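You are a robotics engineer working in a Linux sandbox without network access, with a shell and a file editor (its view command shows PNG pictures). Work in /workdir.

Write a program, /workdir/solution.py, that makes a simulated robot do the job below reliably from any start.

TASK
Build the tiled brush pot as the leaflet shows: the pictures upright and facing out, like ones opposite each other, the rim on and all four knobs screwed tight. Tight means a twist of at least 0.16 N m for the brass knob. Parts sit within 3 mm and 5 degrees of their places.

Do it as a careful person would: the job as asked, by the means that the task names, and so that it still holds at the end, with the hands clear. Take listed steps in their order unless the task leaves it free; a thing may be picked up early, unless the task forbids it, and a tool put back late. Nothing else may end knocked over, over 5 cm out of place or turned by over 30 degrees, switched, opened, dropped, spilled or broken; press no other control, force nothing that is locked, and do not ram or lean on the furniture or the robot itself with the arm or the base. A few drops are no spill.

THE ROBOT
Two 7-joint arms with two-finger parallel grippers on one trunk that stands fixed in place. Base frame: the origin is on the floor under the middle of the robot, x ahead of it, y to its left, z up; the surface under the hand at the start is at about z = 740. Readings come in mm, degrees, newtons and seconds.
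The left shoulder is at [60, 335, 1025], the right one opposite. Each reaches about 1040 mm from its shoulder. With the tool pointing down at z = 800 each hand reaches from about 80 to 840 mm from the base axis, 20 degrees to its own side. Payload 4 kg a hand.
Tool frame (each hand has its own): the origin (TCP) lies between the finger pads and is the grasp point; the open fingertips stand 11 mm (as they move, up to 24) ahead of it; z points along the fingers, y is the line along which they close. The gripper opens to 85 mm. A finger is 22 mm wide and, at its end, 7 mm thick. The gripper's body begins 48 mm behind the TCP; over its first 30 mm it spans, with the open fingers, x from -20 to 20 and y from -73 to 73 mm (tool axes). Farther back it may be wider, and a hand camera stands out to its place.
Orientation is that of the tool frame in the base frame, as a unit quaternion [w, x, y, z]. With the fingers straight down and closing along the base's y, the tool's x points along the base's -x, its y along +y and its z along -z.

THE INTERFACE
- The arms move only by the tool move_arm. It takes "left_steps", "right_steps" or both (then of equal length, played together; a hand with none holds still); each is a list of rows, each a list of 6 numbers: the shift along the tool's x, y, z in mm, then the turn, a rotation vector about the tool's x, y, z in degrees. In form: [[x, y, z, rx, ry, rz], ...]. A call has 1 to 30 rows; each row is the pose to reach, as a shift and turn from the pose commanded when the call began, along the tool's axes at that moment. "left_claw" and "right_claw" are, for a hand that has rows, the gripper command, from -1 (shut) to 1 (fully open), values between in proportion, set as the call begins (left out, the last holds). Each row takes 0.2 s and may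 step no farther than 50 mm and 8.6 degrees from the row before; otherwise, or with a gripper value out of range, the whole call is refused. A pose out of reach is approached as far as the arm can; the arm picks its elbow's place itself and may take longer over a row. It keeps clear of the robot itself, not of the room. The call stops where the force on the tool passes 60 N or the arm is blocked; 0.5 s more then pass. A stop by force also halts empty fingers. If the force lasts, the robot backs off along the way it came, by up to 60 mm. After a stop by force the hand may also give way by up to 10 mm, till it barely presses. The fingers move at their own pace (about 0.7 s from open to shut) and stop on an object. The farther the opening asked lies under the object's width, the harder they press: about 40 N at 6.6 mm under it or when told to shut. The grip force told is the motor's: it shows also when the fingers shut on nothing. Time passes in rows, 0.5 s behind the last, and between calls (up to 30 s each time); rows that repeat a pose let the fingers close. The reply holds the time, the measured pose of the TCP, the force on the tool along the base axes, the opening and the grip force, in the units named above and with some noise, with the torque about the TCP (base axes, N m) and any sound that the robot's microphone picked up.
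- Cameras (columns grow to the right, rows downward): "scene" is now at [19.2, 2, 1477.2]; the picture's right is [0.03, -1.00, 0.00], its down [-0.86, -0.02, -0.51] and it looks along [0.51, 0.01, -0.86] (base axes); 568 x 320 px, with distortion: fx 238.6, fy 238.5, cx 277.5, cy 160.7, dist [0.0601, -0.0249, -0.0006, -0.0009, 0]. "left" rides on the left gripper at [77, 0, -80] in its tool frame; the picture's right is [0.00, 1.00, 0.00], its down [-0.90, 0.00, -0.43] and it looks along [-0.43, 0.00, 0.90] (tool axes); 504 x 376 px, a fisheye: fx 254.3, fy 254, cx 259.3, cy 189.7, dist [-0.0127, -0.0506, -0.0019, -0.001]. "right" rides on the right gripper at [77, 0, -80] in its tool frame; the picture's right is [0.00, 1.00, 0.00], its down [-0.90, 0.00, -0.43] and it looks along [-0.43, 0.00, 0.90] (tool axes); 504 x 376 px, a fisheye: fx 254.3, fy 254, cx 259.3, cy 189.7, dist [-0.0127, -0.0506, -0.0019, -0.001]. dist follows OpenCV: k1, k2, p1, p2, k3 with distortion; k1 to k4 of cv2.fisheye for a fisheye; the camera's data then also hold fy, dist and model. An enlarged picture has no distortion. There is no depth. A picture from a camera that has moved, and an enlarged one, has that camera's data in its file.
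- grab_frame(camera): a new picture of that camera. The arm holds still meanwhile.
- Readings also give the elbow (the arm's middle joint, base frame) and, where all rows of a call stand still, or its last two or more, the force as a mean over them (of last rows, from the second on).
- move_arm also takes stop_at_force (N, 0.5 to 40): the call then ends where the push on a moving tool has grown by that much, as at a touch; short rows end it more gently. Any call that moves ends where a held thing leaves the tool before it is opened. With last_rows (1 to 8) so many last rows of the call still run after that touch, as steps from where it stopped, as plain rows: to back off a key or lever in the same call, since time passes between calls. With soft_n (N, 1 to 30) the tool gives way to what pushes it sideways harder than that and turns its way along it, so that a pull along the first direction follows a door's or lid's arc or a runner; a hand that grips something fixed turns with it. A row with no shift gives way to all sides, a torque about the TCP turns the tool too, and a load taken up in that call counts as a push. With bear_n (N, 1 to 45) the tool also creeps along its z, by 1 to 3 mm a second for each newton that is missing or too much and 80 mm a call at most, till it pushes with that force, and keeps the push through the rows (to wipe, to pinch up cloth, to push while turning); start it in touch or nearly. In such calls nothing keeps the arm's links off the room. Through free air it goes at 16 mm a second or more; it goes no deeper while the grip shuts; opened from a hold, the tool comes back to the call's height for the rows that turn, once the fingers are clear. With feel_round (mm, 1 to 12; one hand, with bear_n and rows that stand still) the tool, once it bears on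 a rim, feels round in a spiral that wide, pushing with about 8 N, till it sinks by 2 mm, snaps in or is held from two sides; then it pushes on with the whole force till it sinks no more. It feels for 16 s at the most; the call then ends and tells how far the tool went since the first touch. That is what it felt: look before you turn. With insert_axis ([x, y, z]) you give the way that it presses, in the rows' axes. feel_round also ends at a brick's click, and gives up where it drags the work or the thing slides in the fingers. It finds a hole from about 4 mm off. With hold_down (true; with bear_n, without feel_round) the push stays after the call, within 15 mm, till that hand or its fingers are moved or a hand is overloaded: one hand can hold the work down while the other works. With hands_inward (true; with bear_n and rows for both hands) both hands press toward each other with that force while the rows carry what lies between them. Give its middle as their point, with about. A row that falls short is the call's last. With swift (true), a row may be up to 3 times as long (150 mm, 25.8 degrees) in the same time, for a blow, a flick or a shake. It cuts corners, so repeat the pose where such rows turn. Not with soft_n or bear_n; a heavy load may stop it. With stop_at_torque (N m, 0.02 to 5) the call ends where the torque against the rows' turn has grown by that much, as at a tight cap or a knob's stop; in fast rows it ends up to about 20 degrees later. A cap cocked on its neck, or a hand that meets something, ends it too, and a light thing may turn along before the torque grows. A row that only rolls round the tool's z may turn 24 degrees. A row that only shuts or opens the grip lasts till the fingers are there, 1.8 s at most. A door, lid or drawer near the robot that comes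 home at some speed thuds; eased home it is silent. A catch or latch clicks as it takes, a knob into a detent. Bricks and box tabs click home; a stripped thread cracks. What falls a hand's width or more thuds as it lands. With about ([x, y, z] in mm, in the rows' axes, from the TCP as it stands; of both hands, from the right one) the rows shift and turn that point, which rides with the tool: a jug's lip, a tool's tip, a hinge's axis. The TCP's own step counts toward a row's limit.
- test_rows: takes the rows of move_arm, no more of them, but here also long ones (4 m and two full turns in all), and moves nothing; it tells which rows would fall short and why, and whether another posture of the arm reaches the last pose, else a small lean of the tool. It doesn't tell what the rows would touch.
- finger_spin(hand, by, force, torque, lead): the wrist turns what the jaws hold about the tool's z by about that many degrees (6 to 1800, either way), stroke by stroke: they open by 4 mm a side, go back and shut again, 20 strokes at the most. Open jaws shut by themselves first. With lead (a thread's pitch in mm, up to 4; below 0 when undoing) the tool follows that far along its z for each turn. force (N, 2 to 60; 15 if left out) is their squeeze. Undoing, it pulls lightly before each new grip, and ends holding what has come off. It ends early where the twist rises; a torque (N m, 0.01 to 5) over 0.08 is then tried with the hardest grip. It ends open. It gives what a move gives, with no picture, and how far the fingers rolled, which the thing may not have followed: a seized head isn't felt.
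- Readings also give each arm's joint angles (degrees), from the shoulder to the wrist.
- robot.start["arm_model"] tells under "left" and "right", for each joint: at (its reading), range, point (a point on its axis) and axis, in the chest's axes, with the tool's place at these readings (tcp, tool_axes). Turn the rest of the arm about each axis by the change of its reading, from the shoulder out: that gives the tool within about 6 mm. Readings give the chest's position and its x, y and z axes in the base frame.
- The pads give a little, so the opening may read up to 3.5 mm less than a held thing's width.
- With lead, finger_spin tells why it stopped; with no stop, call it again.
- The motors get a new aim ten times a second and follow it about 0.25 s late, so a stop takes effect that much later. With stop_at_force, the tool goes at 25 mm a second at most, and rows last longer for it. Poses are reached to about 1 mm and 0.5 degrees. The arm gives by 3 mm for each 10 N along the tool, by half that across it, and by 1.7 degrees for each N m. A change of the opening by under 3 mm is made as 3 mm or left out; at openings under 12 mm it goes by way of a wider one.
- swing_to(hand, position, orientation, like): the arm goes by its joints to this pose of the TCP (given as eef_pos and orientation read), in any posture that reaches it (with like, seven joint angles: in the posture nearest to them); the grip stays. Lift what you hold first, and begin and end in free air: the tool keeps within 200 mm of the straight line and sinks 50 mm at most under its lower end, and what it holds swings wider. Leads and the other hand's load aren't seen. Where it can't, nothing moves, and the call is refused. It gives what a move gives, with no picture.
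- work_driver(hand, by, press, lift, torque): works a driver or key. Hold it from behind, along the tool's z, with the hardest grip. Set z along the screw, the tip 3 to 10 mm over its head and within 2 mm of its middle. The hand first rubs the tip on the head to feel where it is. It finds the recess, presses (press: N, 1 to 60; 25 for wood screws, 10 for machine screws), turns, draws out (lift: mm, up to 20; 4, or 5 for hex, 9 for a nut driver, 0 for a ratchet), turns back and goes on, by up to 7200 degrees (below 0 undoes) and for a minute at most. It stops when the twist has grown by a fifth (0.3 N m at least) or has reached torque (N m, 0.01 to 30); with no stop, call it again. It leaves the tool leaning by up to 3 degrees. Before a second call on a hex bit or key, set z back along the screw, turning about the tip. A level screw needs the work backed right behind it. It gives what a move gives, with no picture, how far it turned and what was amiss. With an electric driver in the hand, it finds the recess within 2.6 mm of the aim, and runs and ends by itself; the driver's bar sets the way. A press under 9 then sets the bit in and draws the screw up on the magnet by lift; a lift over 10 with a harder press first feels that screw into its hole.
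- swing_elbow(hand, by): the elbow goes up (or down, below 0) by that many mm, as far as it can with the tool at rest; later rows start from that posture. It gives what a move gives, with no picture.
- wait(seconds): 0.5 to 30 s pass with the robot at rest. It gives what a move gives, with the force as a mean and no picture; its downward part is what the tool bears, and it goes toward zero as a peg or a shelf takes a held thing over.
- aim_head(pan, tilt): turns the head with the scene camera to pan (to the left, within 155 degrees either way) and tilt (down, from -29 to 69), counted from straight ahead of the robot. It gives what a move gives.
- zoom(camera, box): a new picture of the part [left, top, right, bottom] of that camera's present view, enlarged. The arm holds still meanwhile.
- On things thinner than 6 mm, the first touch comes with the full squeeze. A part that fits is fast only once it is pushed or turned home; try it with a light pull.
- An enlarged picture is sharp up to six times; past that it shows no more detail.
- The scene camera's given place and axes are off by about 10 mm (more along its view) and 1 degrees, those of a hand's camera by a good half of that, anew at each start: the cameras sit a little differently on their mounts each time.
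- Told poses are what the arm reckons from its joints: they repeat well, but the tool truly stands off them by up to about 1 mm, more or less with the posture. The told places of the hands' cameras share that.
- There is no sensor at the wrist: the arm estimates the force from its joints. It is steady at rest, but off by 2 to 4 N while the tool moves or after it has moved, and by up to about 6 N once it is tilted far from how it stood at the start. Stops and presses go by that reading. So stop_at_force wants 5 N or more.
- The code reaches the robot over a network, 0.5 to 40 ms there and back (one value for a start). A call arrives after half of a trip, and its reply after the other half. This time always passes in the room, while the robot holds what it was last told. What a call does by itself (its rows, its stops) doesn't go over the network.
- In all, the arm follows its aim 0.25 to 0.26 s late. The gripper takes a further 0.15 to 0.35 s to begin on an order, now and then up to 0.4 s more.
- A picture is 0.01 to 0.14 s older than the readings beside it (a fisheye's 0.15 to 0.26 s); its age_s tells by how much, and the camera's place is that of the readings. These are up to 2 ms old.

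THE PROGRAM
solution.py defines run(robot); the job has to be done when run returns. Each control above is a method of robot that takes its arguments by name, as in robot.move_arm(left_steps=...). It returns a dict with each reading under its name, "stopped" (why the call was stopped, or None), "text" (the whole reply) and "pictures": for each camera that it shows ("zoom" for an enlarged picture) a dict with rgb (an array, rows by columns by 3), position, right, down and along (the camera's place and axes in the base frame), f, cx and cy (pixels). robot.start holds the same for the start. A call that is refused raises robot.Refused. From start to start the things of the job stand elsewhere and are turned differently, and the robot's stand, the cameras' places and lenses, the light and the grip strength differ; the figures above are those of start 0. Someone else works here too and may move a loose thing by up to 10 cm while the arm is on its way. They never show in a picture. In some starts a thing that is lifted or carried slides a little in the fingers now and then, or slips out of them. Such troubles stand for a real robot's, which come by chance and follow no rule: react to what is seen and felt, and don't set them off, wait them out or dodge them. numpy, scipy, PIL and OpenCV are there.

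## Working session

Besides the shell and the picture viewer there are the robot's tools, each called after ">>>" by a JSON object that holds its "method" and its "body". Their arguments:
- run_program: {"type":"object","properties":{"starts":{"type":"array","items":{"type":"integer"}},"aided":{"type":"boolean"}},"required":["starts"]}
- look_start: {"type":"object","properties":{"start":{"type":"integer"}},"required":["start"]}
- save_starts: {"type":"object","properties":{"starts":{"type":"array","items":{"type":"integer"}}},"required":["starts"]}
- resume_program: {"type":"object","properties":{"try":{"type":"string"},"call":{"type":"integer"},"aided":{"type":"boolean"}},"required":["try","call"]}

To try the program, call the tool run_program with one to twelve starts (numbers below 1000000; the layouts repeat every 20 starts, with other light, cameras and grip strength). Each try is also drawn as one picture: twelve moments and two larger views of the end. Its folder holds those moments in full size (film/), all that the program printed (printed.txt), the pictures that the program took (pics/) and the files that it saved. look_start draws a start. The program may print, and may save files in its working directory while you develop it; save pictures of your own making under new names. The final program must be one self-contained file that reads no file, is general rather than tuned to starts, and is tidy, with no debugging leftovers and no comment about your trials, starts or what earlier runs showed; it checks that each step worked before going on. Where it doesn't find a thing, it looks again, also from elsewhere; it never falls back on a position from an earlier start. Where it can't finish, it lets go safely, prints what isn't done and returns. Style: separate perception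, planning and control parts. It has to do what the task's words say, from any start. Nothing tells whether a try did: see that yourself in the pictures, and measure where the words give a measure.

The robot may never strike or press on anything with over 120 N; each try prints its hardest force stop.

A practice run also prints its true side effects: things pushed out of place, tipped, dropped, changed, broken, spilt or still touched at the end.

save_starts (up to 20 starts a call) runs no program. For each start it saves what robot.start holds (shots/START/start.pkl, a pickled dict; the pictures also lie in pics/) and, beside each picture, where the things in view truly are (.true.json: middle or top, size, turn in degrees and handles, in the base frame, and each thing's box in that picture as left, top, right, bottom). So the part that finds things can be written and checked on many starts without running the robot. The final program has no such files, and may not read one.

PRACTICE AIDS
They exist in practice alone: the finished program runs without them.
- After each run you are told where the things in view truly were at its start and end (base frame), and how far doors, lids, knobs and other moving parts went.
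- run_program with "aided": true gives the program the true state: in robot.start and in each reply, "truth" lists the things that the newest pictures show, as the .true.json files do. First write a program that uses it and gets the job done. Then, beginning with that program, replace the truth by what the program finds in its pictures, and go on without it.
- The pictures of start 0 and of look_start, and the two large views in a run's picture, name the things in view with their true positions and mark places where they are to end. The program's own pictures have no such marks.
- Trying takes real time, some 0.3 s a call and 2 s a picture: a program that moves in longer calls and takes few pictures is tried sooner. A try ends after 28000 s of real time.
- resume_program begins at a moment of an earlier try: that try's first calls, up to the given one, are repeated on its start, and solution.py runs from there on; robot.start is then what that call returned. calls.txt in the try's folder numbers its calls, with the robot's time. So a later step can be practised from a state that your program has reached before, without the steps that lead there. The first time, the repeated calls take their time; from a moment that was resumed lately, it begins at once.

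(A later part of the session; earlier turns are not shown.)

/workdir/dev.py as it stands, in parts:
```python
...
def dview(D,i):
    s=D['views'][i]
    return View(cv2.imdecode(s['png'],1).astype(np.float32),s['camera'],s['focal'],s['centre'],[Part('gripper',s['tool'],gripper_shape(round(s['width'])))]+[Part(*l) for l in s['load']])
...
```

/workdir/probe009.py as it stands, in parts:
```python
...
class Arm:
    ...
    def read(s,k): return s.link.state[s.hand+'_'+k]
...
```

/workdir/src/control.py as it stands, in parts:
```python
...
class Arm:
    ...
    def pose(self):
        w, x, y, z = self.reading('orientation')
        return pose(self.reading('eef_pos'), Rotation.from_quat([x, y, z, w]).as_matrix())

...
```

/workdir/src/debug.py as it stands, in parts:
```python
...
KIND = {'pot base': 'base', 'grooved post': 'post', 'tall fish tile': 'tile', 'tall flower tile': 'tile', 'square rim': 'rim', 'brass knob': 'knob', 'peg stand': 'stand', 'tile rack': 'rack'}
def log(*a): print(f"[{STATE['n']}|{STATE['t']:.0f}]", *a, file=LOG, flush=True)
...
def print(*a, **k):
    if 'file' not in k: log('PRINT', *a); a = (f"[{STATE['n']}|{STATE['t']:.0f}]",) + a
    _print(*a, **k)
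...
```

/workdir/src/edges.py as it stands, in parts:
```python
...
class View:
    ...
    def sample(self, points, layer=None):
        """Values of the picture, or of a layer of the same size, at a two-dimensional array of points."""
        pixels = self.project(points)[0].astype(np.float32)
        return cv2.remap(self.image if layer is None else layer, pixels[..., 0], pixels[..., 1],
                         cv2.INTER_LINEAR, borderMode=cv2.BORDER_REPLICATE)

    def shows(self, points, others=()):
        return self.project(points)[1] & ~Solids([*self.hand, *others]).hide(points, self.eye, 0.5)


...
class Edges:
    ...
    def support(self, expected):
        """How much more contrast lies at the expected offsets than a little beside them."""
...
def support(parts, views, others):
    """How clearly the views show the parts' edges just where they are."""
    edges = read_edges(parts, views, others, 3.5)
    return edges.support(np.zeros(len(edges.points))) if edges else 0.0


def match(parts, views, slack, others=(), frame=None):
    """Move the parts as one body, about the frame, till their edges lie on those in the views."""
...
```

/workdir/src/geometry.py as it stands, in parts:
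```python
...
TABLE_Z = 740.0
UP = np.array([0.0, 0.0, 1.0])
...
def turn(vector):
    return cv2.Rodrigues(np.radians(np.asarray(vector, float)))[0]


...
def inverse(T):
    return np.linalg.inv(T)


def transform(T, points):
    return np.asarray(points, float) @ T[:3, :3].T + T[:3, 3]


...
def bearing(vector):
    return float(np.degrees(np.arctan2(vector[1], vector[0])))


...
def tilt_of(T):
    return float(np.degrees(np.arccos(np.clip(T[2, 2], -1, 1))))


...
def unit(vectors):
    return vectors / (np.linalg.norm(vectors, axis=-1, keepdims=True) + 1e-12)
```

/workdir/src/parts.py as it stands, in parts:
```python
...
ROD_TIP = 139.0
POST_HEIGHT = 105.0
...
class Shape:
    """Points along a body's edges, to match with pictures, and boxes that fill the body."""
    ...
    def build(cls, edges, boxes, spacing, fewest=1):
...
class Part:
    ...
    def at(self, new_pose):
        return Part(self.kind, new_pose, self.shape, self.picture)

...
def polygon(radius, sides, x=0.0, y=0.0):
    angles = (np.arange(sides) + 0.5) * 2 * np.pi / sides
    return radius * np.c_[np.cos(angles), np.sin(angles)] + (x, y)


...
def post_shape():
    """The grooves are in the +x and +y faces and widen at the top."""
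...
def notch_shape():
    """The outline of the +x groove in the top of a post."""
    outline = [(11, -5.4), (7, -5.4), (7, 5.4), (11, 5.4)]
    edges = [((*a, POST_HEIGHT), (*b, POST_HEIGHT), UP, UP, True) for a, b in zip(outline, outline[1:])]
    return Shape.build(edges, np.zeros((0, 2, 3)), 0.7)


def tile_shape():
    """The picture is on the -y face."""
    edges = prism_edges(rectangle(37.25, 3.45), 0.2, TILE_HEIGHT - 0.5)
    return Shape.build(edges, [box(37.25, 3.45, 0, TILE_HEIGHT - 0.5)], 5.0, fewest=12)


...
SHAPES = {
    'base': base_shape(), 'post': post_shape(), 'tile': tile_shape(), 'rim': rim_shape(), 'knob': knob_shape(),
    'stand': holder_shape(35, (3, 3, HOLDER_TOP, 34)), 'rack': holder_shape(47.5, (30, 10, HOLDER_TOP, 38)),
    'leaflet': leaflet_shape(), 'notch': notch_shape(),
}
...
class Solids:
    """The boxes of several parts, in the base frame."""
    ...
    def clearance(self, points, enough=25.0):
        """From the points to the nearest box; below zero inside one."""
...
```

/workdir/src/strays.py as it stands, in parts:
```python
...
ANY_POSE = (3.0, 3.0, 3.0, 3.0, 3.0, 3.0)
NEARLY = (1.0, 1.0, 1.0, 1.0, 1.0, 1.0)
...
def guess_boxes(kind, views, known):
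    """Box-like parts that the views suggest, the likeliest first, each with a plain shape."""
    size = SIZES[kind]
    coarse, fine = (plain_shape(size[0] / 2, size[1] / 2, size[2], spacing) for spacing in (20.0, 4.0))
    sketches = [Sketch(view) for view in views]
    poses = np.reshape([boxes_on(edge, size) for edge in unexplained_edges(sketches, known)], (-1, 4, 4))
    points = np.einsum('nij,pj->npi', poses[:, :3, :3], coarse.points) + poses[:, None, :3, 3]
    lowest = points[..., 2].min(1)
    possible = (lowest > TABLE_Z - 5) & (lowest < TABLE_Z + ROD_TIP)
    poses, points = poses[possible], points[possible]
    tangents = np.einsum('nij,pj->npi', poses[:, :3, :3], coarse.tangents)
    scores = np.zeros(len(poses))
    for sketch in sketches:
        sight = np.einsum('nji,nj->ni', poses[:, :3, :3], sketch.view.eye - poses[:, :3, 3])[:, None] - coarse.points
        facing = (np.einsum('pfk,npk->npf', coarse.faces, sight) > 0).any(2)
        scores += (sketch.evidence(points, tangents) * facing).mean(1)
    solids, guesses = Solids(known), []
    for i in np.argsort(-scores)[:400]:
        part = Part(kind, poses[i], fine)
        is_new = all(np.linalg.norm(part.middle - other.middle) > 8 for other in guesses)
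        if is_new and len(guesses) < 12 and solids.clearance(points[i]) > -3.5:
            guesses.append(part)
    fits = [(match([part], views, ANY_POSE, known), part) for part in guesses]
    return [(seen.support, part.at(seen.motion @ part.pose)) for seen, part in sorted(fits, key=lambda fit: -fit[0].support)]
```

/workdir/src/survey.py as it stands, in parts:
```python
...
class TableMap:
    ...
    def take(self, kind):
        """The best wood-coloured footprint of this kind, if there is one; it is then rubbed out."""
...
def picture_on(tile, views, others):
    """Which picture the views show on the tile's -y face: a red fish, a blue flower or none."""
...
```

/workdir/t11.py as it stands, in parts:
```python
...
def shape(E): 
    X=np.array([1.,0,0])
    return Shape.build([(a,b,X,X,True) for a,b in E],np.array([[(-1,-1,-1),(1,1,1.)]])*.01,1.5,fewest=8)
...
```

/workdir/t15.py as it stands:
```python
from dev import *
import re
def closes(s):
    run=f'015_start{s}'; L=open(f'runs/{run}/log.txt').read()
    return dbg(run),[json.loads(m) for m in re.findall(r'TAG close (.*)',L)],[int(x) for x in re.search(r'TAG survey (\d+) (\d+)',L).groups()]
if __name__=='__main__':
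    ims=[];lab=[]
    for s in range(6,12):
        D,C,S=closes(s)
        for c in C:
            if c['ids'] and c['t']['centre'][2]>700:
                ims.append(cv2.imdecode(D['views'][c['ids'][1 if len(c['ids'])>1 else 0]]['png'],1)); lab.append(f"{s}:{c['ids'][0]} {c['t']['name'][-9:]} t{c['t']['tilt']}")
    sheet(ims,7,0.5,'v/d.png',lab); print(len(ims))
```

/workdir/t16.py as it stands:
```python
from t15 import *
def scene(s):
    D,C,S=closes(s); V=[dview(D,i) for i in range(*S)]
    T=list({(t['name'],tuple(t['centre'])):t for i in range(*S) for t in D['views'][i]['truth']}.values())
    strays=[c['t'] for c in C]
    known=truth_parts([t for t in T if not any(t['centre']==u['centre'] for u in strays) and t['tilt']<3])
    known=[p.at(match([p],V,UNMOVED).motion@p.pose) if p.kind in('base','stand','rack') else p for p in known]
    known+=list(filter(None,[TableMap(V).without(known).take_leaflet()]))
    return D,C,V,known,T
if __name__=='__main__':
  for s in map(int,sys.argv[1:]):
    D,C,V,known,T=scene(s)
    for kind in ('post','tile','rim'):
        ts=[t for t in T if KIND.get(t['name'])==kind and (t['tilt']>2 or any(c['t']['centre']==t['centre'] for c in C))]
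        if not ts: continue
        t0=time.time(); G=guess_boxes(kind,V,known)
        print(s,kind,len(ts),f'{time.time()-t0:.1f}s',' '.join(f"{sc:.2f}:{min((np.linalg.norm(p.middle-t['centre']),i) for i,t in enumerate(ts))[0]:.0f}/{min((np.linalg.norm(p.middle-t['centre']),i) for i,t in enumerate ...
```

View /workdir/v/d.png

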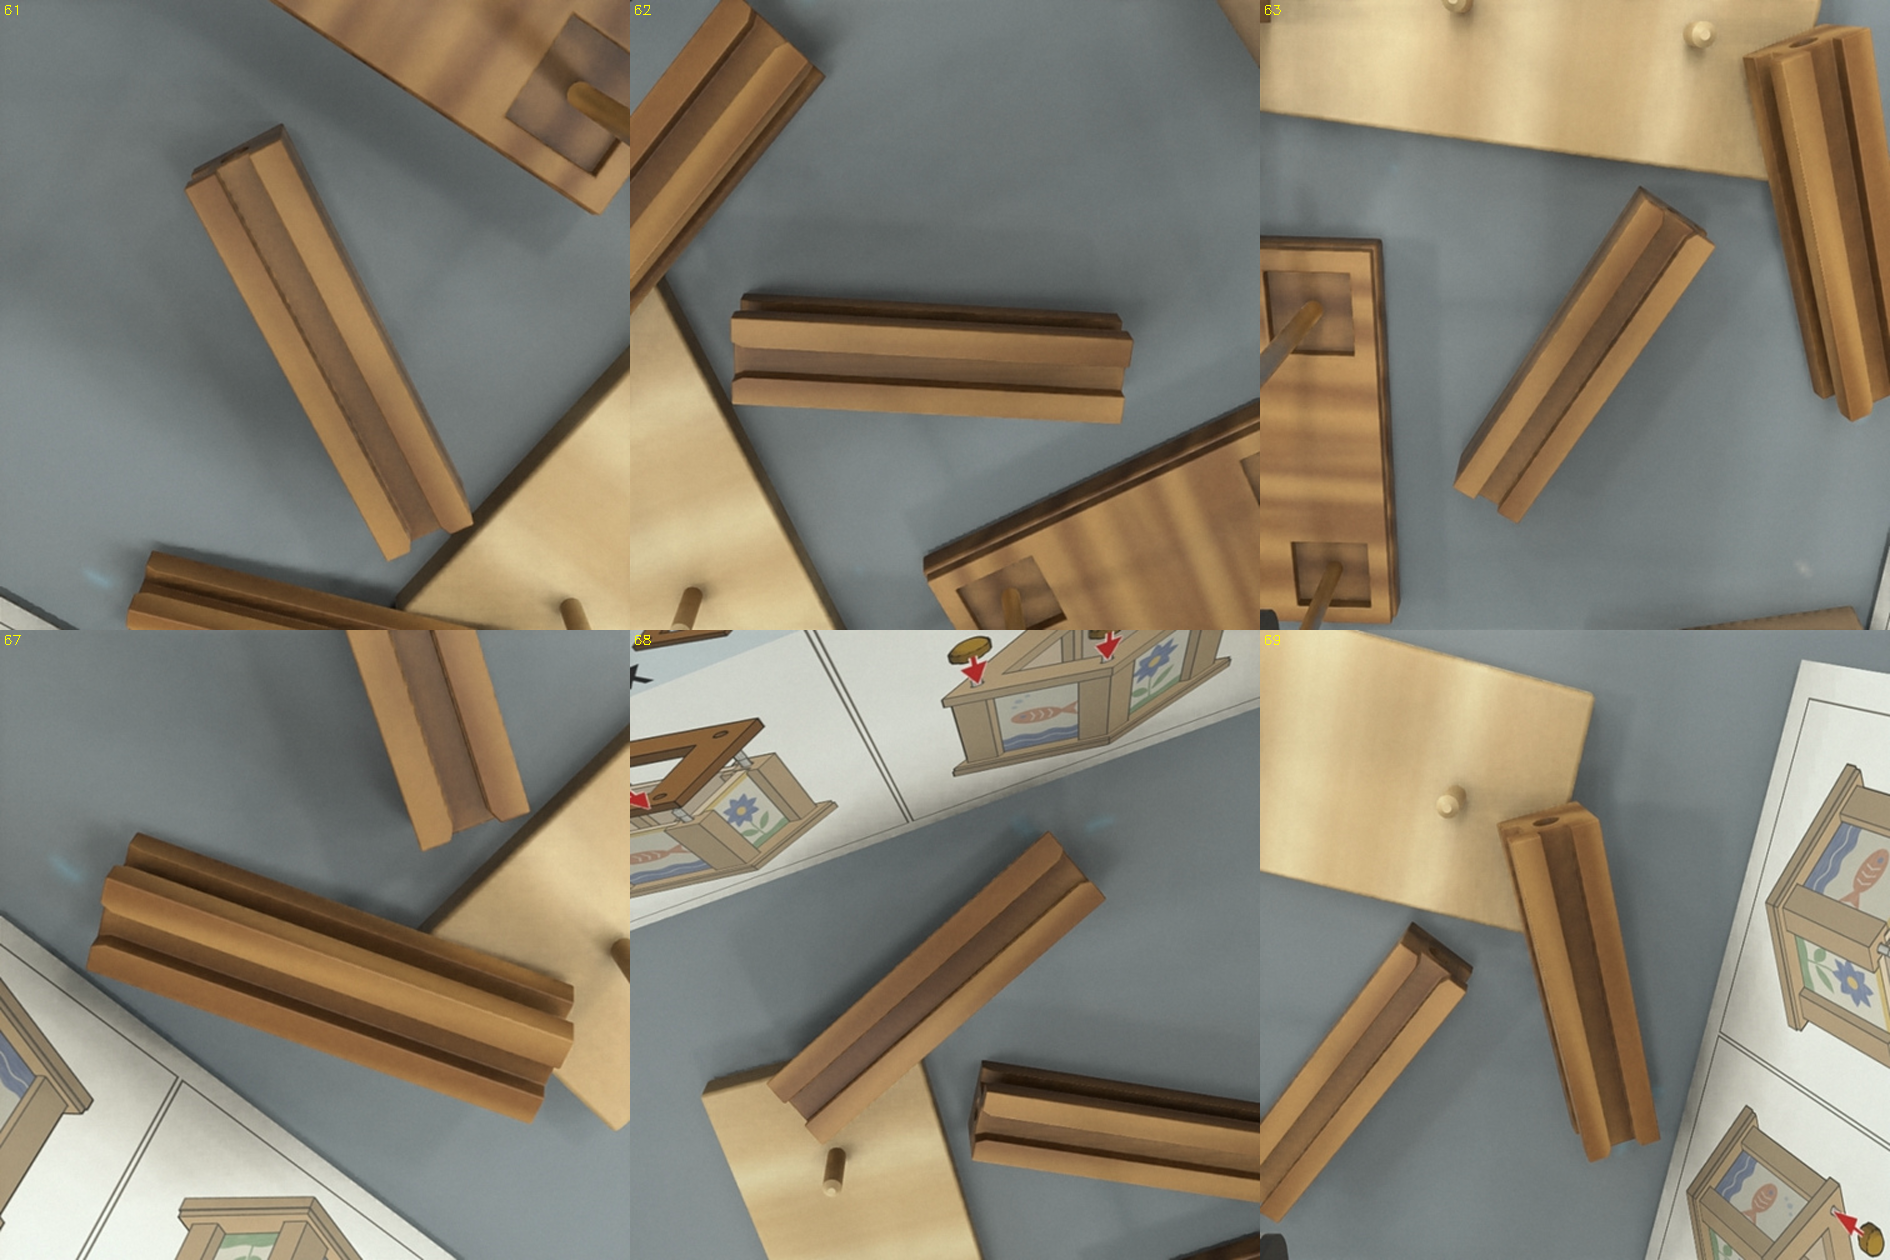

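```bash
cd /workdir; python - <<'E'
p=open('src/parts.py').read()
p=p.replace('''def tile_shape():''','''def post_ends_shape():
    """The lips of the grooves at both ends of a post, which tell its top from its foot."""
    edges = []
    for side, (z, inward, lip) in itertools.product((-1, 1), ((0, 1, 4.4), (POST_HEIGHT, -1, 5.5))):
        wall = (0, -side, 0)
        edges.append(((11.9, side * lip, z), (11.9, side * (lip + 4.4) / 2, z + 2 * inward), (1, 0, 0), wall, True))
        edges.append(((7.6, side * lip, z), (11.9, side * lip, z), -inward * UP, wall, True))
    edges += [(*(np.take(vector, (1, 0, 2)) for vector in edge[:4]), True) for edge in edges]
    return Shape.build(edges, post_shape().boxes, 0.4)


def tile_shape():''')
p=p.replace("""'notch': notch_shape(),""","""'notch': notch_shape(), 'post ends': post_ends_shape(),""")
open('src/parts.py','w').write(p)
p=open('src/strays.py').read()
a=p.index("    solids, guesses = Solids(known), []")
p=p[:a]+'''    solids, guesses = Solids(known), []
    for i in np.argsort(-scores)[:3000]:
        part = Part(kind, poses[i], fine)
        distances = np.array([np.linalg.norm(part.middle - other.middle) for other in guesses])
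        if np.all(distances > 8) and np.sum(distances < 60) < 3 and solids.clearance(points[i]) > -3.5:
            guesses.append(part)
        if len(guesses) == 14:
            break
    fits = sorted((fitted(part, views, ANY_POSE, known) for part in guesses), key=lambda fit: -fit[0])
    return [part for clearness, part in fits if clearness > 0.25]


def brass_in(view):
    """Which pixels look like brass, a purer yellow than any wood."""
    tones = np.log(cv2.GaussianBlur(view.image, (0, 0), 1.0) + 6)
    red, green, blue = np.moveaxis(tones, 2, 0)
    return ((2 * green - red - blue > 0.55) & (red - green > -0.03)).astype(np.uint8)


def guess_knobs(views, known):
    """Knobs, taken to stand upright, where several views show a spot of brass; the likeliest first."""
    masks, rays = [brass_in(view) for view in views], []
    for view, mask in zip(views, masks):
        _, _, sizes, middles = cv2.connectedComponentsWithStats(cv2.morphologyEx(mask, cv2.MORPH_OPEN, np.ones((3, 3))))
        sights = np.c_[(middles - view.centre) / view.focal, np.ones(len(middles))] @ view.camera[:3, :3].T
        rays += [(view.eye, unit(sight)) for sight in sights[1:][sizes[1:, cv2.CC_STAT_AREA] > 20]]
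    spots = []
    for (eye, sight), (other_eye, other_sight) in itertools.combinations(rays, 2):
        if sight @ other_sight < 0.985:
            (depth, _), (miss,), _, _ = np.linalg.lstsq(np.c_[sight, -other_sight], other_eye - eye, rcond=None)
            spot = eye + depth * sight
            if miss < 5 ** 2 and TABLE_Z + 3 < spot[2] < TABLE_Z + ROD_TIP + 20:
                spots.append(spot)
    inner, outer = (np.c_[polygon(radius, 12), np.zeros(12)] for radius in (6, 18))
    solids, knobs = Solids(known), []

    def evidence(spot):
        shown = [(view.sample(spot + np.array([inner, outer]), mask).mean(1), view.shows(spot + inner, known).mean())
                 for view, mask in zip(views, masks)]
        return sum((inside - outside - 0.25) * share for (inside, outside), share in shown)

    for score, spot in sorted(((evidence(spot), spot) for spot in spots if solids.clearance(spot[None]) > 4), key=lambda pair: -pair[0]):
        if score > 0.5 and all(np.linalg.norm(spot - knob.middle) > 16 for knob in knobs):
            knobs.append(Part('knob', pose(spot - UP * 9.5)))
    return knobs


def fitted(part, views, slack, others):
    """How clearly the views show the part near its pose, and the part as they show it."""
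    seen = match([part], views, slack, others)
    return seen.support, part.at(seen.motion @ part.pose)


def best_fit(parts, views, slack, others):
    return max((fitted(part, views, slack, others) for part in parts), key=lambda fit: fit[0])


def turned_about_middle(part, vector):
    middle = pose((0, 0, part.shape.boxes[:, 1, 2].max() / 2))
    return part.at(part.pose @ middle @ pose(rotation=turn(vector)) @ inverse(middle))


def recognise_post(guess, views, others):
    post = Part('post', guess.pose)
    clearness, post = best_fit([turned_about_middle(post, UP * yaw) for yaw in range(0, 360, 90)], views, NEARLY, others)
    ways = [post, turned_about_middle(post, 180 * unit(np.array([1.0, 1.0, 0.0])))]
    return clearness, max(ways, key=lambda way: support([Part('post', way.pose, SHAPES['post ends'])], views, others))


def yellow_stripe(tile, views, others):
    """How much yellower than its middle the top of the tile's -y face looks."""
    x, z = np.meshgrid(np.linspace(-33, 33, 23), (95.5, 84, 70, 55))
    points = transform(tile.pose, np.dstack([x, np.full(x.shape, -3.6), z]))
    stripes = [0.0]
    for view in views:
        shown = view.shows(points.reshape(-1, 3), others).reshape(x.shape)
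        if unit(view.eye - tile.middle) @ tile.pose[:3, 1] < -0.12 and shown.mean(1).min() > 0.2:
            tones = np.log(view.sample(points) + 4)
            yellow = tones[..., :2].min(2) - tones[..., 2]
            stripes.append(np.median(yellow[0][shown[0]]) - np.median(yellow[1:][shown[1:]]))
    return max(stripes)


def recognise_tile(guess, views, others):
    """A tile that hides its picture is taken to have it underneath, with its top towards the robot."""
    clearness, tile = fitted(Part('tile', guess.pose), views, NEARLY, others)
    ways = [turned_about_middle(tile, vector) for vector in np.r_[np.zeros((1, 3)), 180 * np.eye(3)]]
    tile = max(ways, key=lambda way: yellow_stripe(way, views, others))
    if yellow_stripe(tile, views, others) > 0.3:
        tile.picture = picture_on(tile, views, others)
        return clearness, tile
    return clearness, max(ways, key=lambda way: way.pose[2, 1] + way.pose[2, 2] - 0.2 * way.pose[0, 2])


def recognise_rim(guess, views, others):
    rim = Part('rim', guess.pose)
    return fitted(rim if rim.pose[2, 2] > 0 else turned_about_middle(rim, (180, 0, 0)), views, NEARLY, others)


def recognise_knob(guess, views, others):
    """Tries the knob's axis in every direction, then its flats."""
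    nearer = [knob for knob in guess_knobs(views, others) if np.linalg.norm(knob.middle - guess.middle) < 15]
    knob = Part('knob', pose(nearer[0].pose[:3, 3] if nearer else guess.middle - UP * 9.5))
    ways = [turned_about_middle(knob, turn(UP * heading) @ (tilt, 0, 0))
            for tilt, count in ((0, 1), (35, 6), (65, 9), (90, 12), (125, 9), (155, 6), (180, 1))
            for heading in np.arange(count) * 360 / count]
    knob = best_fit(ways, views, (1.5, 1.5, 1.5, 12, 12, 8), others)[1]
    return best_fit([turned_about_middle(knob, UP * yaw) for yaw in (0, -10, 10)], views, (1, 1, 1, 4, 4, 4), others)


def recognise(guess, views, others):
    """The part that close views show near a guess, with its pose and which way round it is; or None."""
    if guess.kind != 'knob':
        guess = fitted(guess, views, ANY_POSE, others)[1]
    clearness, part = {'post': recognise_post, 'tile': recognise_tile, 'rim': recognise_rim,
                       'knob': recognise_knob}[guess.kind](guess, views, others)
    return part if clearness > 0.25 else None
'''
open('src/strays.py','w').write(p)
E
cat > t18.py <<'E'
from t16 import *
out=[]
for s in map(int,sys.argv[1:]):
    D,C,V,known,T=scene(s)
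    for kind in ('knob','post','tile','rim'):
        cs=[c for c in C if KIND[c['t']['name']]==kind and c['ids'] and c['t']['centre'][2]>700]
        if not cs: continue
        t0=time.time(); G=guess_knobs(V,known) if kind=='knob' else guess_boxes(kind,V,known)
        ts=[t for t in T if KIND.get(t['name'])==kind]
        print(s,kind,f'{time.time()-t0:.1f}s',[round(min(np.linalg.norm(p.middle-t['centre']) for t in ts)) for p in G],flush=True)
        for c in cs:
            g=[p for p in G if np.linalg.norm(p.middle-c['t']['centre'])<12]
            if not g: print('   not guessed',c['t']); continue
            W=[dview(D,i) for i in c['ids']]; t0=time.time(); g=g[0]
            if kind!='knob': g=fitted(g,W,ANY_POSE,known)[1]
            cl,p=globals()['recognise_'+kind](g,W,known)
            ex=''
            if kind=='post': ex=[round(support([Part('post',q.pose,SHAPES['post ends'])],W,known),2) for q in (p,turned_about_middle(p,180*unit(np.array([1.,1,0]))))]
            if kind=='tile': ex=(p.picture,round(float(yellow_stripe(p,W,known)),2))
            print('  ',c['ids'][0],c['t']['name'],f"s{cl:.2f}",p.middle-c['t']['centre'],f"tilt {tilt_of(p.pose):.1f}/{c['t']['tilt']} yaw {bearing(p.pose[:3,0]):.0f}/{c['t']['yaw']}",ex,f'{time.time()-t0:.1f}s',flush=True)
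            out.append((s,c['ids'],kind,p.pose))
pickle.dump(out,open(f'v/rec{sys.argv[1]}.pkl','wb'))
E
(python t18.py 6 7 8 9 > v/a.txt 2>&1 &  python t18.py 10 11 > v/b.txt 2>&1; wait); cat v/a.txt v/b.txt
```

```text
6 knob 0.1s [5]
   46 brass knob s0.68 [1.72 0.58 1.67] tilt 0.4/178 yaw 9/-95.0  13.1s
7 knob 0.4s [5, 2, 5]
   43 brass knob s0.60 [ 1.16 -0.73  3.12] tilt 0.1/180 yaw 5/141.0  13.7s
   52 brass knob s0.10 [-3.04  6.55  3.03] tilt 75.5/126 yaw 18/-87.0  12.5s
   58 brass knob s0.41 [ 2.58 -0.05  1.74] tilt 126.3/126 yaw 109/100.0  11.6s
7 post 7.7s [2, 6, 314, 165, 219, 7]
   not guessed {'name': 'grooved post', 'centre': [565.0, 64.0, 792.0], 'size': [24.0, 24.0, 105.0], 'yaw': 169.0, 'tilt': 0, 'foot_top_z': [740.0, 845.0]}
   not guessed {'name': 'grooved post', 'centre': [485.0, 114.0, 792.0], 'size': [24.0, 24.0, 105.0], 'yaw': -104.0, 'tilt': 0, 'foot_top_z': [740.0, 845.0]}
   67 grooved post s0.51 [ 0.33 -0.58 -0.42] tilt 90.0/90 yaw 71/158.0 [0.44, -0.01] 1.5s
7 tile 10.4s [1, 1, 499, 2, 2, 1, 1, 72, 3, 7, 7, 490]
   46 tall flower tile s0.52 [0.97 0.08 1.12] tilt 36.5/37 yaw -91/-91.0 (None, 0.0) 0.5s
   49 tall fish tile s0.53 [ 0.95 -0.68 -0.3 ] tilt 66.8/113 yaw 89/-91.0 (None, 0.0) 0.5s
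   55 tall flower tile s0.53 [ 1.12 -0.35 -0.48] tilt 80.0/80 yaw 29/29.0 ('flower', 1.09) 0.4s
8 knob 0.1s [3, 4]
   not guessed {'name': 'brass knob', 'centre': [728.0, -12.0, 750.0], 'size': [22.0, 22.0, 19.0], 'yaw': 122.0, 'tilt': 158, 'foot_top_z': [735.0, 765.0]}
   52 brass knob s0.53 [-0.07 -1.86  1.69] tilt 0.8/180 yaw 13/-2.0  10.4s
   58 brass knob s0.31 [-0.67 -1.81  1.44] tilt 88.3/89 yaw -81/92.0  10.5s
8 post 4.7s [2, 2, 61, 3, 59, 12, 56, 3, 119]
   46 grooved post s0.58 [-0.52 -1.47  0.96] tilt 90.0/90 yaw 172/1.0 [0.24, 0.13] 0.6s
8 tile 5.7s [102, 102, 1, 1, 2, 99, 49, 44, 383, 46, 108, 376, 82]
   49 tall flower tile s0.46 [ 0.13 -0.85  0.74] tilt 90.0/90 yaw 48/49.0 ('flower', 1.38) 0.2s
   not guessed {'name': 'tall fish tile', 'centre': [610.0, -141.0, 785.0], 'size': [75.0, 7.0, 99.0], 'yaw': -32.0, 'tilt': 27, 'foot_top_z': [740.0, 831.0]}
9 knob 0.1s [1, 5]
   50 brass knob s0.48 [-1.29  0.3   0.24] tilt 1.4/0 yaw 5/50.0  4.1s
   53 brass knob s0.51 [-1.58  0.3   0.56] tilt 47.4/47 yaw 7/65.0  5.3s
9 post 4.9s [2, 4, 0, 2, 103, 93, 120, 119, 160, 100, 167, 165, 105, 146]
   not guessed {'name': 'grooved post', 'centre': [495.0, -63.0, 809.0], 'size': [24.0, 24.0, 105.0], 'yaw': -64.0, 'tilt': 0, 'foot_top_z': [757.0, 862.0]}
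   62 grooved post s0.50 [-0.11 -0.41  0.53] tilt 90.1/90 yaw 178/-12.0 [0.38, 0.06] 0.7s
9 tile 5.7s [52, 239, 175, 162, 226, 183, 24, 219, 73, 188]
   not guessed {'name': 'tall fish tile', 'centre': [357.0, -352.0, 743.0], 'size': [75.0, 7.0, 99.0], 'yaw': -98.0, 'tilt': 90, 'foot_top_z': [740.0, 747.0]}
   not guessed {'name': 'tall flower tile', 'centre': [540.0, -19.0, 792.0], 'size': [75.0, 7.0, 99.0], 'yaw': -101.0, 'tilt': 112, 'foot_top_z': [739.0, 845.0]}
9 rim 5.3s [1, 1, 499, 264, 11, 266, 258, 322]
   65 square rim s0.60 [0.28 0.6  0.16] tilt 4.1/4 yaw -16/-16.0  0.2s
10 knob 0.3s [3, 3, 4]
   43 brass knob s0.49 [ 0.09 -1.31  0.85] tilt 0.9/0 yaw 8/-36.0  13.2s
   46 brass knob s0.44 [ 0.82 -1.63  1.64] tilt 22.2/158 yaw -4/-83.0  10.9s
   49 brass knob s0.43 [ 0.46 -1.4   1.54] tilt 21.8/158 yaw -3/96.0  12.4s
10 post 7.8s [3, 1, 3, 322, 109, 15, 11, 329, 174, 109, 284]
   61 grooved post s0.51 [-0.31 -0.18  0.35] tilt 90.0/90 yaw 136/151.0 [0.26, -0.06] 1.5s
   64 grooved post s0.32 [ 0.14 -0.68 -0.11] tilt 90.1/90 yaw -30/-30.0 [0.08, 0.06] 1.3s
   not guessed {'name': 'grooved post', 'centre': [670.0, 117.0, 760.0], 'size': [24.0, 24.0, 105.0], 'yaw': -3.0, 'tilt': 96, 'foot_top_z': [740.0, 780.0]}
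10 tile 9.2s [2, 2, 2, 2, 2, 3, 189, 6, 187, 18, 171, 45, 49, 10]
   52 tall flower tile s0.39 [ 1.24 -1.14  0.67] tilt 77.1/77 yaw -108/-108.0 (None, 0.0) 0.4s
   55 tall fish tile s0.56 [ 1.9  -1.    0.46] tilt 90.0/89 yaw -167/-167.0 (None, 0.0) 0.3s
   58 tall flower tile s0.44 [ 1.44 -1.6   0.45] tilt 90.1/90 yaw -59/104.0 (None, 0.0) 0.4s
11 knob 0.1s [4, 2, 89]
   52 brass knob s0.54 [-1.21 -0.21  0.7 ] tilt 67.1/68 yaw 23/82.0  8.2s
   67 brass knob s0.59 [-1.53 -1.03  0.54] tilt 87.4/88 yaw -69/-75.0  10.5s
11 post 8.6s [2, 4, 4, 3, 2, 2, 193, 194, 84]
   not guessed {'name': 'grooved post', 'centre': [560.0, 144.0, 764.0], 'size': [24.0, 24.0, 105.0], 'yaw': -150.0, 'tilt': 90, 'foot_top_z': [752.0, 776.0]}
   49 grooved post s0.56 [ 0.6   0.12 -0.34] tilt 96.6/97 yaw -88/-85.0 [0.47, 0.07] 1.4s
   55 grooved post s0.61 [-0.73 -1.18  0.25] tilt 90.0/90 yaw -39/-39.0 [0.29, 0.28] 1.5s
11 tile 10.2s [2, 2, 1, 5, 8, 1, 8, 439, 446, 439, 156]
   58 tall fish tile s0.36 [-1.06 -0.88  1.  ] tilt 89.1/90 yaw -13/-13.0 ('fish', 0.95) 0.5s
   61 tall flower tile s0.33 [-0.79 -0.88  0.07] tilt 87.7/87 yaw -36/-37.0 (None, 0.0) 0.5s
   64 tall flower tile s0.34 [-1.14 -0.79  0.64] tilt 90.5/90 yaw -157/-157.0 ('flower', 1.19) 0.5s
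```

```bash
cd /workdir && ls && wc -l src/*.py && cat build.py && cat src/geometry.py src/parts.py
```

```text
armdev.py
base_lib.py
build.py
dev.py
dump.py
lay.py
log.txt
main.py
meas.py
mont.py
pics
probe009.py
runs
shots
solution.py
src
start0
sv.py
t0.py
t1.py
t10.py
t11.py
t12.py
t13.py
t14.py
t15.py
t16.py
t17.py
t18.py
t2.py
t3.py
t4.py
t5.py
t6.py
t7.py
t8.py
t9.py
tab.py
v
   51 src/arm0.py
  183 src/control.py
   73 src/debug.py
  256 src/edges.py
   26 src/exp1.py
   43 src/exp2.py
   91 src/geometry.py
  349 src/job.py
  276 src/parts.py
  299 src/planning.py
  216 src/strays.py
  160 src/survey.py
 2023 total
import sys,os
mods=['head','geometry','parts','edges','survey','strays','planning','control','job']+sys.argv[1:]
open('/workdir/solution.py','w').write(''.join(open(f'/workdir/src/{m}.py').read() for m in mods if os.path.exists(f'/workdir/src/{m}.py')))
import functools
import itertools
from dataclasses import dataclass

import cv2
import numpy as np
from scipy import ndimage
from scipy.optimize import least_squares
from scipy.spatial.transform import Rotation

# ======================================================================================
# Geometry: poses are 4 x 4 matrices in the base frame, in millimetres and degrees
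# ======================================================================================

TABLE_Z = 740.0
UP = np.array([0.0, 0.0, 1.0])
POINT_DOWN = np.diag([-1.0, 1.0, -1.0])


def pose(position=(0.0, 0.0, 0.0), rotation=None):
    result = np.eye(4)
    result[:3, 3] = position
    if rotation is not None:
        result[:3, :3] = rotation
    return result


def turn(vector):
    return cv2.Rodrigues(np.radians(np.asarray(vector, float)))[0]


def turn_vector(rotation):
    return Rotation.from_matrix(rotation[:3, :3]).as_rotvec(degrees=True)


def upright(x, y, z, yaw=0.0):
    return pose((x, y, z), turn([0, 0, yaw]))


def tool_pose(position, yaw, lean=0.0):
    """A tool that points down; a positive lean swings its tip towards its camera's side."""
    return pose(position, turn([0, 0, yaw]) @ POINT_DOWN @ turn([0, lean, 0]))


def inverse(T):
    return np.linalg.inv(T)


def transform(T, points):
    return np.asarray(points, float) @ T[:3, :3].T + T[:3, 3]


def shifted(T, offset):
    return pose(T[:3, 3] + offset, T[:3, :3])


def raised(T, height):
    return shifted(T, UP * height)


def at_height(T, z):
    return raised(T, z - T[2, 3])


def wrap(angle, period=360.0):
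    return (angle + period / 2) % period - period / 2


def bearing(vector):
    return float(np.degrees(np.arctan2(vector[1], vector[0])))


def yaw_of(rotation):
    """The part of a rotation that is about the vertical."""
    return bearing((rotation[0, 0] + rotation[1, 1], rotation[1, 0] - rotation[0, 1]))


def tool_yaw(T):
    return yaw_of(T[:3, :3] @ POINT_DOWN)


def tilt_of(T):
    return float(np.degrees(np.arccos(np.clip(T[2, 2], -1, 1))))


def flat_distance(a, b):
    return float(np.linalg.norm(a[:2, 3] - b[:2, 3]))


def unit(vectors):
    return vectors / (np.linalg.norm(vectors, axis=-1, keepdims=True) + 1e-12)


# ======================================================================================
# Parts: what the kit, its holders and the gripper look like
# ======================================================================================

PITCH = 45.0  # from the middle of the pot to a rod, along either axis
CORNERS = [(-PITCH, -PITCH), (PITCH, -PITCH), (PITCH, PITCH), (-PITCH, PITCH)]
PLATE_TOP = 16.4
SOCKET_FLOOR = 12.0
ROD_TIP = 139.0
POST_HEIGHT = 105.0
TILE_HEIGHT = 99.0
RIM_HEIGHT = 12.0
RIM_SEAT = SOCKET_FLOOR + POST_HEIGHT
KNOB_SINK = 5.0  # how far a knob drops over a rod before its thread takes
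HOLDER_TOP = 12.0
HOLDER_PLACES = (-93.0, -31.0, 31.0, 93.0)


@dataclass
class Shape:
    """Points along a body's edges, to match with pictures, and boxes that fill the body."""
    points: np.ndarray
    tangents: np.ndarray
    faces: np.ndarray  # the normals on both sides of each point
    sharp: np.ndarray  # sharp edges show even where they are not on the outline
    boxes: np.ndarray  # lowest and highest corner of each box

    def skin(self):
        return skin(self.boxes)

    @classmethod
    def build(cls, edges, boxes, spacing, fewest=1):
        rows = []
        for start, end, one, other, sharp in edges:
            start, end = np.array(start, float), np.array(end, float)
            count = max(fewest, round(np.linalg.norm(end - start) / spacing))
            for share in (np.arange(count) + 0.5) / count:
                rows.append((start + share * (end - start), unit(end - start), (one, other), sharp))
        return cls(*(np.array(column) for column in zip(*rows)), np.array(boxes, float))


@dataclass(eq=False)
class Part:
    kind: str
    pose: np.ndarray
    shape: Shape = None
    picture: str = None

    def __post_init__(self):
        self.shape = self.shape or SHAPES[self.kind]

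    def at(self, new_pose):
        return Part(self.kind, new_pose, self.shape, self.picture)

    @property
    def corners(self):
        return transform(self.pose, box_corners(self.shape.boxes).reshape(-1, 3))

    @property
    def middle(self):
        return (self.corners.min(0) + self.corners.max(0)) / 2


def box(half_x, half_y, bottom, top, x=0.0, y=0.0):
    return [(x - half_x, y - half_y, bottom), (x + half_x, y + half_y, top)]


def box_corners(boxes):
    return np.array([list(itertools.product(*zip(*one))) for one in boxes])


def skin(boxes):
    """Points spread over the faces of boxes, more closely on small ones."""
    points = []
    for low, high in boxes:
        spacing = np.clip(np.min(high - low) / 2, 6, 24)
        lines = [np.linspace(a, b, int(np.ceil((b - a) / spacing)) + 1) for a, b in zip(low, high)]
        grid = np.array(list(itertools.product(*lines)))
        points.append(grid[np.any((grid == low) | (grid == high), axis=1)])
    return np.concatenate(points)


def rectangle(half_x, half_y, x=0.0, y=0.0):
    return np.array([(-half_x, -half_y), (half_x, -half_y), (half_x, half_y), (-half_x, half_y)]) + (x, y)


def polygon(radius, sides, x=0.0, y=0.0):
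    angles = (np.arange(sides) + 0.5) * 2 * np.pi / sides
    return radius * np.c_[np.cos(angles), np.sin(angles)] + (x, y)


def prism_edges(outline, bottom, top):
    """Edges of an upright prism; the outline runs anticlockwise, or clockwise round a hole."""
    following = np.roll(outline, -1, 0)
    sides = unit(following - outline)
    outward = np.c_[sides[:, 1], -sides[:, 0], np.zeros(len(sides))]
    edges = []
    for i, (a, b) in enumerate(zip(outline, following)):
        edges.append(((*a, top), (*b, top), outward[i], UP, True))
        edges.append(((*a, bottom), (*b, bottom), outward[i], -UP, True))
        bend = np.cross(outward[i - 1], outward[i])[2]
        if bend > 0:
            edges.append(((*a, bottom), (*a, top), outward[i - 1], outward[i], bend > 0.7))
    return edges


def hole_edges(outline, top):
    return [edge for edge in prism_edges(outline[::-1], top - 1, top) if edge[0][2] == top]


def lathe_edges(profile, sides, x=0.0, y=0.0):
    """Edges of a round body, from the radii and heights of its side; only its top ring is sharp."""
    rings = [np.c_[polygon(radius, sides, x, y), np.full(sides, z)] for radius, z in profile]
    normals = [unit(np.cross(np.roll(low, -1, 0) - low, high - low)) for low, high in zip(rings, rings[1:])]
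    normals.append(np.tile(UP, (sides, 1)))
    edges = []
    for level, (low, high) in enumerate(zip(rings, rings[1:])):
        for i in range(sides):
            edges.append((low[i], high[i], normals[level][i - 1], normals[level][i], False))
            edges.append((high[i - 1], high[i], normals[level][i - 1], normals[level + 1][i - 1],
                          high is rings[-1] and profile[-1][0] > 1))
    return edges


def base_shape():
    edges = prism_edges(rectangle(64.4, 64.4), 0, PLATE_TOP)
    boxes = [box(64.4, 64.4, 0, PLATE_TOP)]
    for x, y in CORNERS:
        edges += hole_edges(rectangle(12.65, 12.65, x, y), PLATE_TOP)
        edges += lathe_edges([(2.85, ROD_TIP - depth) for depth in range(11, 0, -2)] + [(2, ROD_TIP)], 20, x, y)
        boxes.append(box(2.1, 2.1, PLATE_TOP, ROD_TIP, x, y))
    return Shape.build(edges, boxes, 4.0)


def post_shape():
    """The grooves are in the +x and +y faces and widen at the top."""
    side, floor = 11.9, 7.0

    def outline(lip):
        return np.array([(-side, -side), (side, -side), (side, -lip), (floor, -lip), (floor, lip), (side, lip),
                         (side, side), (lip, side), (lip, floor), (-lip, floor), (-lip, side), (-side, side)])

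    edges = [edge for edge in prism_edges(outline(4.4), 0, POST_HEIGHT) if edge[0][2] == 0]
    edges += [edge for edge in prism_edges(outline(5.4), 0, POST_HEIGHT) if edge[0][2] > 0]
    edges += hole_edges(polygon(3.7, 12), POST_HEIGHT)
    boxes = [[(x0, y0, 0), (x1, y1, POST_HEIGHT)] for x0, y0, x1, y1 in
             [(-side, -side, floor, floor), (-side, -side, side, -5), (-side, -side, -5, side), (5, 5, side, side)]]
    return Shape.build(edges, boxes, 4.0, fewest=3)


def notch_shape():
    """The outline of the +x groove in the top of a post."""
    outline = [(11, -5.4), (7, -5.4), (7, 5.4), (11, 5.4)]
    edges = [((*a, POST_HEIGHT), (*b, POST_HEIGHT), UP, UP, True) for a, b in zip(outline, outline[1:])]
    return Shape.build(edges, np.zeros((0, 2, 3)), 0.7)


def post_ends_shape():
    """The lips of the grooves at both ends of a post, which tell its top from its foot."""
    edges = []
    for side, (z, inward, lip) in itertools.product((-1, 1), ((0, 1, 4.4), (POST_HEIGHT, -1, 5.5))):
        wall = (0, -side, 0)
        edges.append(((11.9, side * lip, z), (11.9, side * (lip + 4.4) / 2, z + 2 * inward), (1, 0, 0), wall, True))
        edges.append(((7.6, side * lip, z), (11.9, side * lip, z), -inward * UP, wall, True))
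    edges += [(*(np.take(vector, (1, 0, 2)) for vector in edge[:4]), True) for edge in edges]
    return Shape.build(edges, post_shape().boxes, 0.4)


def tile_shape():
    """The picture is on the -y face."""
    edges = prism_edges(rectangle(37.25, 3.45), 0.2, TILE_HEIGHT - 0.5)
    return Shape.build(edges, [box(37.25, 3.45, 0, TILE_HEIGHT - 0.5)], 5.0, fewest=12)


def rim_shape():
    edges = prism_edges(rectangle(60, 60), 0, RIM_HEIGHT) + prism_edges(rectangle(35, 35)[::-1], 0, RIM_HEIGHT)
    for x, y in CORNERS:
        edges += hole_edges(polygon(3.8, 12, x, y), RIM_HEIGHT)
    boxes = [box(60, 12.5, 0, RIM_HEIGHT, y=side) for side in (-47.5, 47.5)]
    boxes += [box(12.5, 60, 0, RIM_HEIGHT, x=side) for side in (-47.5, 47.5)]
    return Shape.build(edges, boxes, 4.0)


def knob_shape():
    """A narrow foot, a twelve-sided collar and a dome."""
    dome = [(10.3, 13.3), (8.5, 16.4), (6.35, 17.9), (3.2, 19.0), (0.3, 19.4)]
    edges = prism_edges(polygon(11.0, 12), 4.15, 13.3) + lathe_edges(dome, 24)
    underside = prism_edges(polygon(7.0, 24), 0, 4.15) + prism_edges(polygon(3.3, 16)[::-1], 0, 1)
    edges += [edge for edge in underside if edge[0][2] == 0]
    boxes = [box(10, 4.3, 4.2, 13.3), box(4.3, 10, 4.2, 13.3), box(7.4, 7.4, 4.2, 14), box(5, 5, 0, 17), box(3, 3, 0, 18.5)]
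    return Shape.build(edges, boxes, 1.2)


def plain_shape(half_x, half_y, height, spacing):
    return Shape.build(prism_edges(rectangle(half_x, half_y), 0, height), [box(half_x, half_y, 0, height)], spacing, 2)


def holder_shape(half_width, fixture):
    edges = prism_edges(rectangle(half_width, 125), 0, HOLDER_TOP)
    boxes = [box(half_width, 125, 0, HOLDER_TOP)] + [box(*fixture, y=y) for y in HOLDER_PLACES]
    return Shape.build(edges, boxes, 5.0)


def leaflet_shape():
    """A tent card that rises at 60 degrees from a foot line along y."""
    levels = np.arange(0, 280, 20)
    return block_shape([box(160 - z / 1.75, 212, z, z + 20, x=157) for z in levels])


def block_shape(boxes):
    """A body that only hides things or stands in the way."""
    return Shape(np.zeros((0, 3)), np.zeros((0, 3)), np.zeros((0, 2, 3)), np.zeros(0, bool), np.array(boxes, float))


SHAPES = {
    'base': base_shape(), 'post': post_shape(), 'tile': tile_shape(), 'rim': rim_shape(), 'knob': knob_shape(),
    'stand': holder_shape(35, (3, 3, HOLDER_TOP, 34)), 'rack': holder_shape(47.5, (30, 10, HOLDER_TOP, 38)),
    'leaflet': leaflet_shape(), 'notch': notch_shape(), 'post ends': post_ends_shape(),
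}


def fingertip_reach(opening):
    """How far the fingertips stand ahead of the TCP; each finger swings on a link."""
    return float(np.sqrt(57.5 ** 2 - (opening / 2 - 5.7) ** 2) - 33.2)


@functools.lru_cache(maxsize=None)
def gripper_shape(opening):
    """Fingers, knuckles, body, camera and wrist, in the tool frame."""
    tip, half = fingertip_reach(opening), opening / 2
    boxes = [box(18, max(45, half + 31), -78, -48), box(40, 64, -150, -78),
             box(30, 25, -150, -62, x=70), box(48, 48, -350, -150)]
    for side in (-1, 1):
        boxes.append(box(11, 3.75, tip - 38, tip, y=side * (half + 3.75)))
        boxes.append(box(13, 5, tip - 38, tip - 12, y=side * (half + 12)))
        boxes.append(box(19, 15, -48, tip - 38, y=side * (half + 16)))
    return block_shape(boxes)


class Solids:
    """The boxes of several parts, in the base frame."""

    def __init__(self, parts):
        rows = [(part.pose[:3, :3], transform(part.pose, one.mean(0)), (one[1] - one[0]) / 2)
                for part in parts for one in part.shape.boxes]
        self.axes = np.reshape([row[0] for row in rows], (-1, 3, 3))
        self.middles, self.halves = (np.reshape([row[k] for row in rows], (-1, 3)) for k in (1, 2))
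        self.extents = np.einsum('nij,nj->ni', np.abs(self.axes), self.halves)

    def near(self, points, distance):
        low, high = points.min(0) - distance, points.max(0) + distance
        return np.all((self.middles - self.extents < high) & (self.middles + self.extents > low), axis=1)

    def clearance(self, points, enough=25.0):
        """From the points to the nearest box; below zero inside one."""
        near = self.near(points, enough)
        if not near.any():
            return enough
        points = points[points[:, 2] < (self.middles + self.extents)[near, 2].max() + enough]
        outside = np.abs((points - self.middles[near, None]) @ self.axes[near]) - self.halves[near, None]
        distances = np.linalg.norm(np.maximum(outside, 0), axis=2) + np.minimum(outside.max(2), 0)
        return min(enough, float(distances.min()))

    def hide(self, points, eye, margin):
        """Whether a box, grown by the margin, lies between each point and the eye."""
        near = self.near(np.r_[points, [eye]], 1.0)
        start = (points - self.middles[near, None]) @ self.axes[near]
        ray = (eye - points) @ self.axes[near]
        ray[np.abs(ray) < 1e-9] = 1e-9
        halves = self.halves[near, None] + margin
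        one, other = (-halves - start) / ray, (halves - start) / ray
        enter, leave = np.minimum(one, other).max(2), np.maximum(one, other).min(2)
        return ((enter < leave) & (leave > 0) & (leave < 1)).any(0)
```

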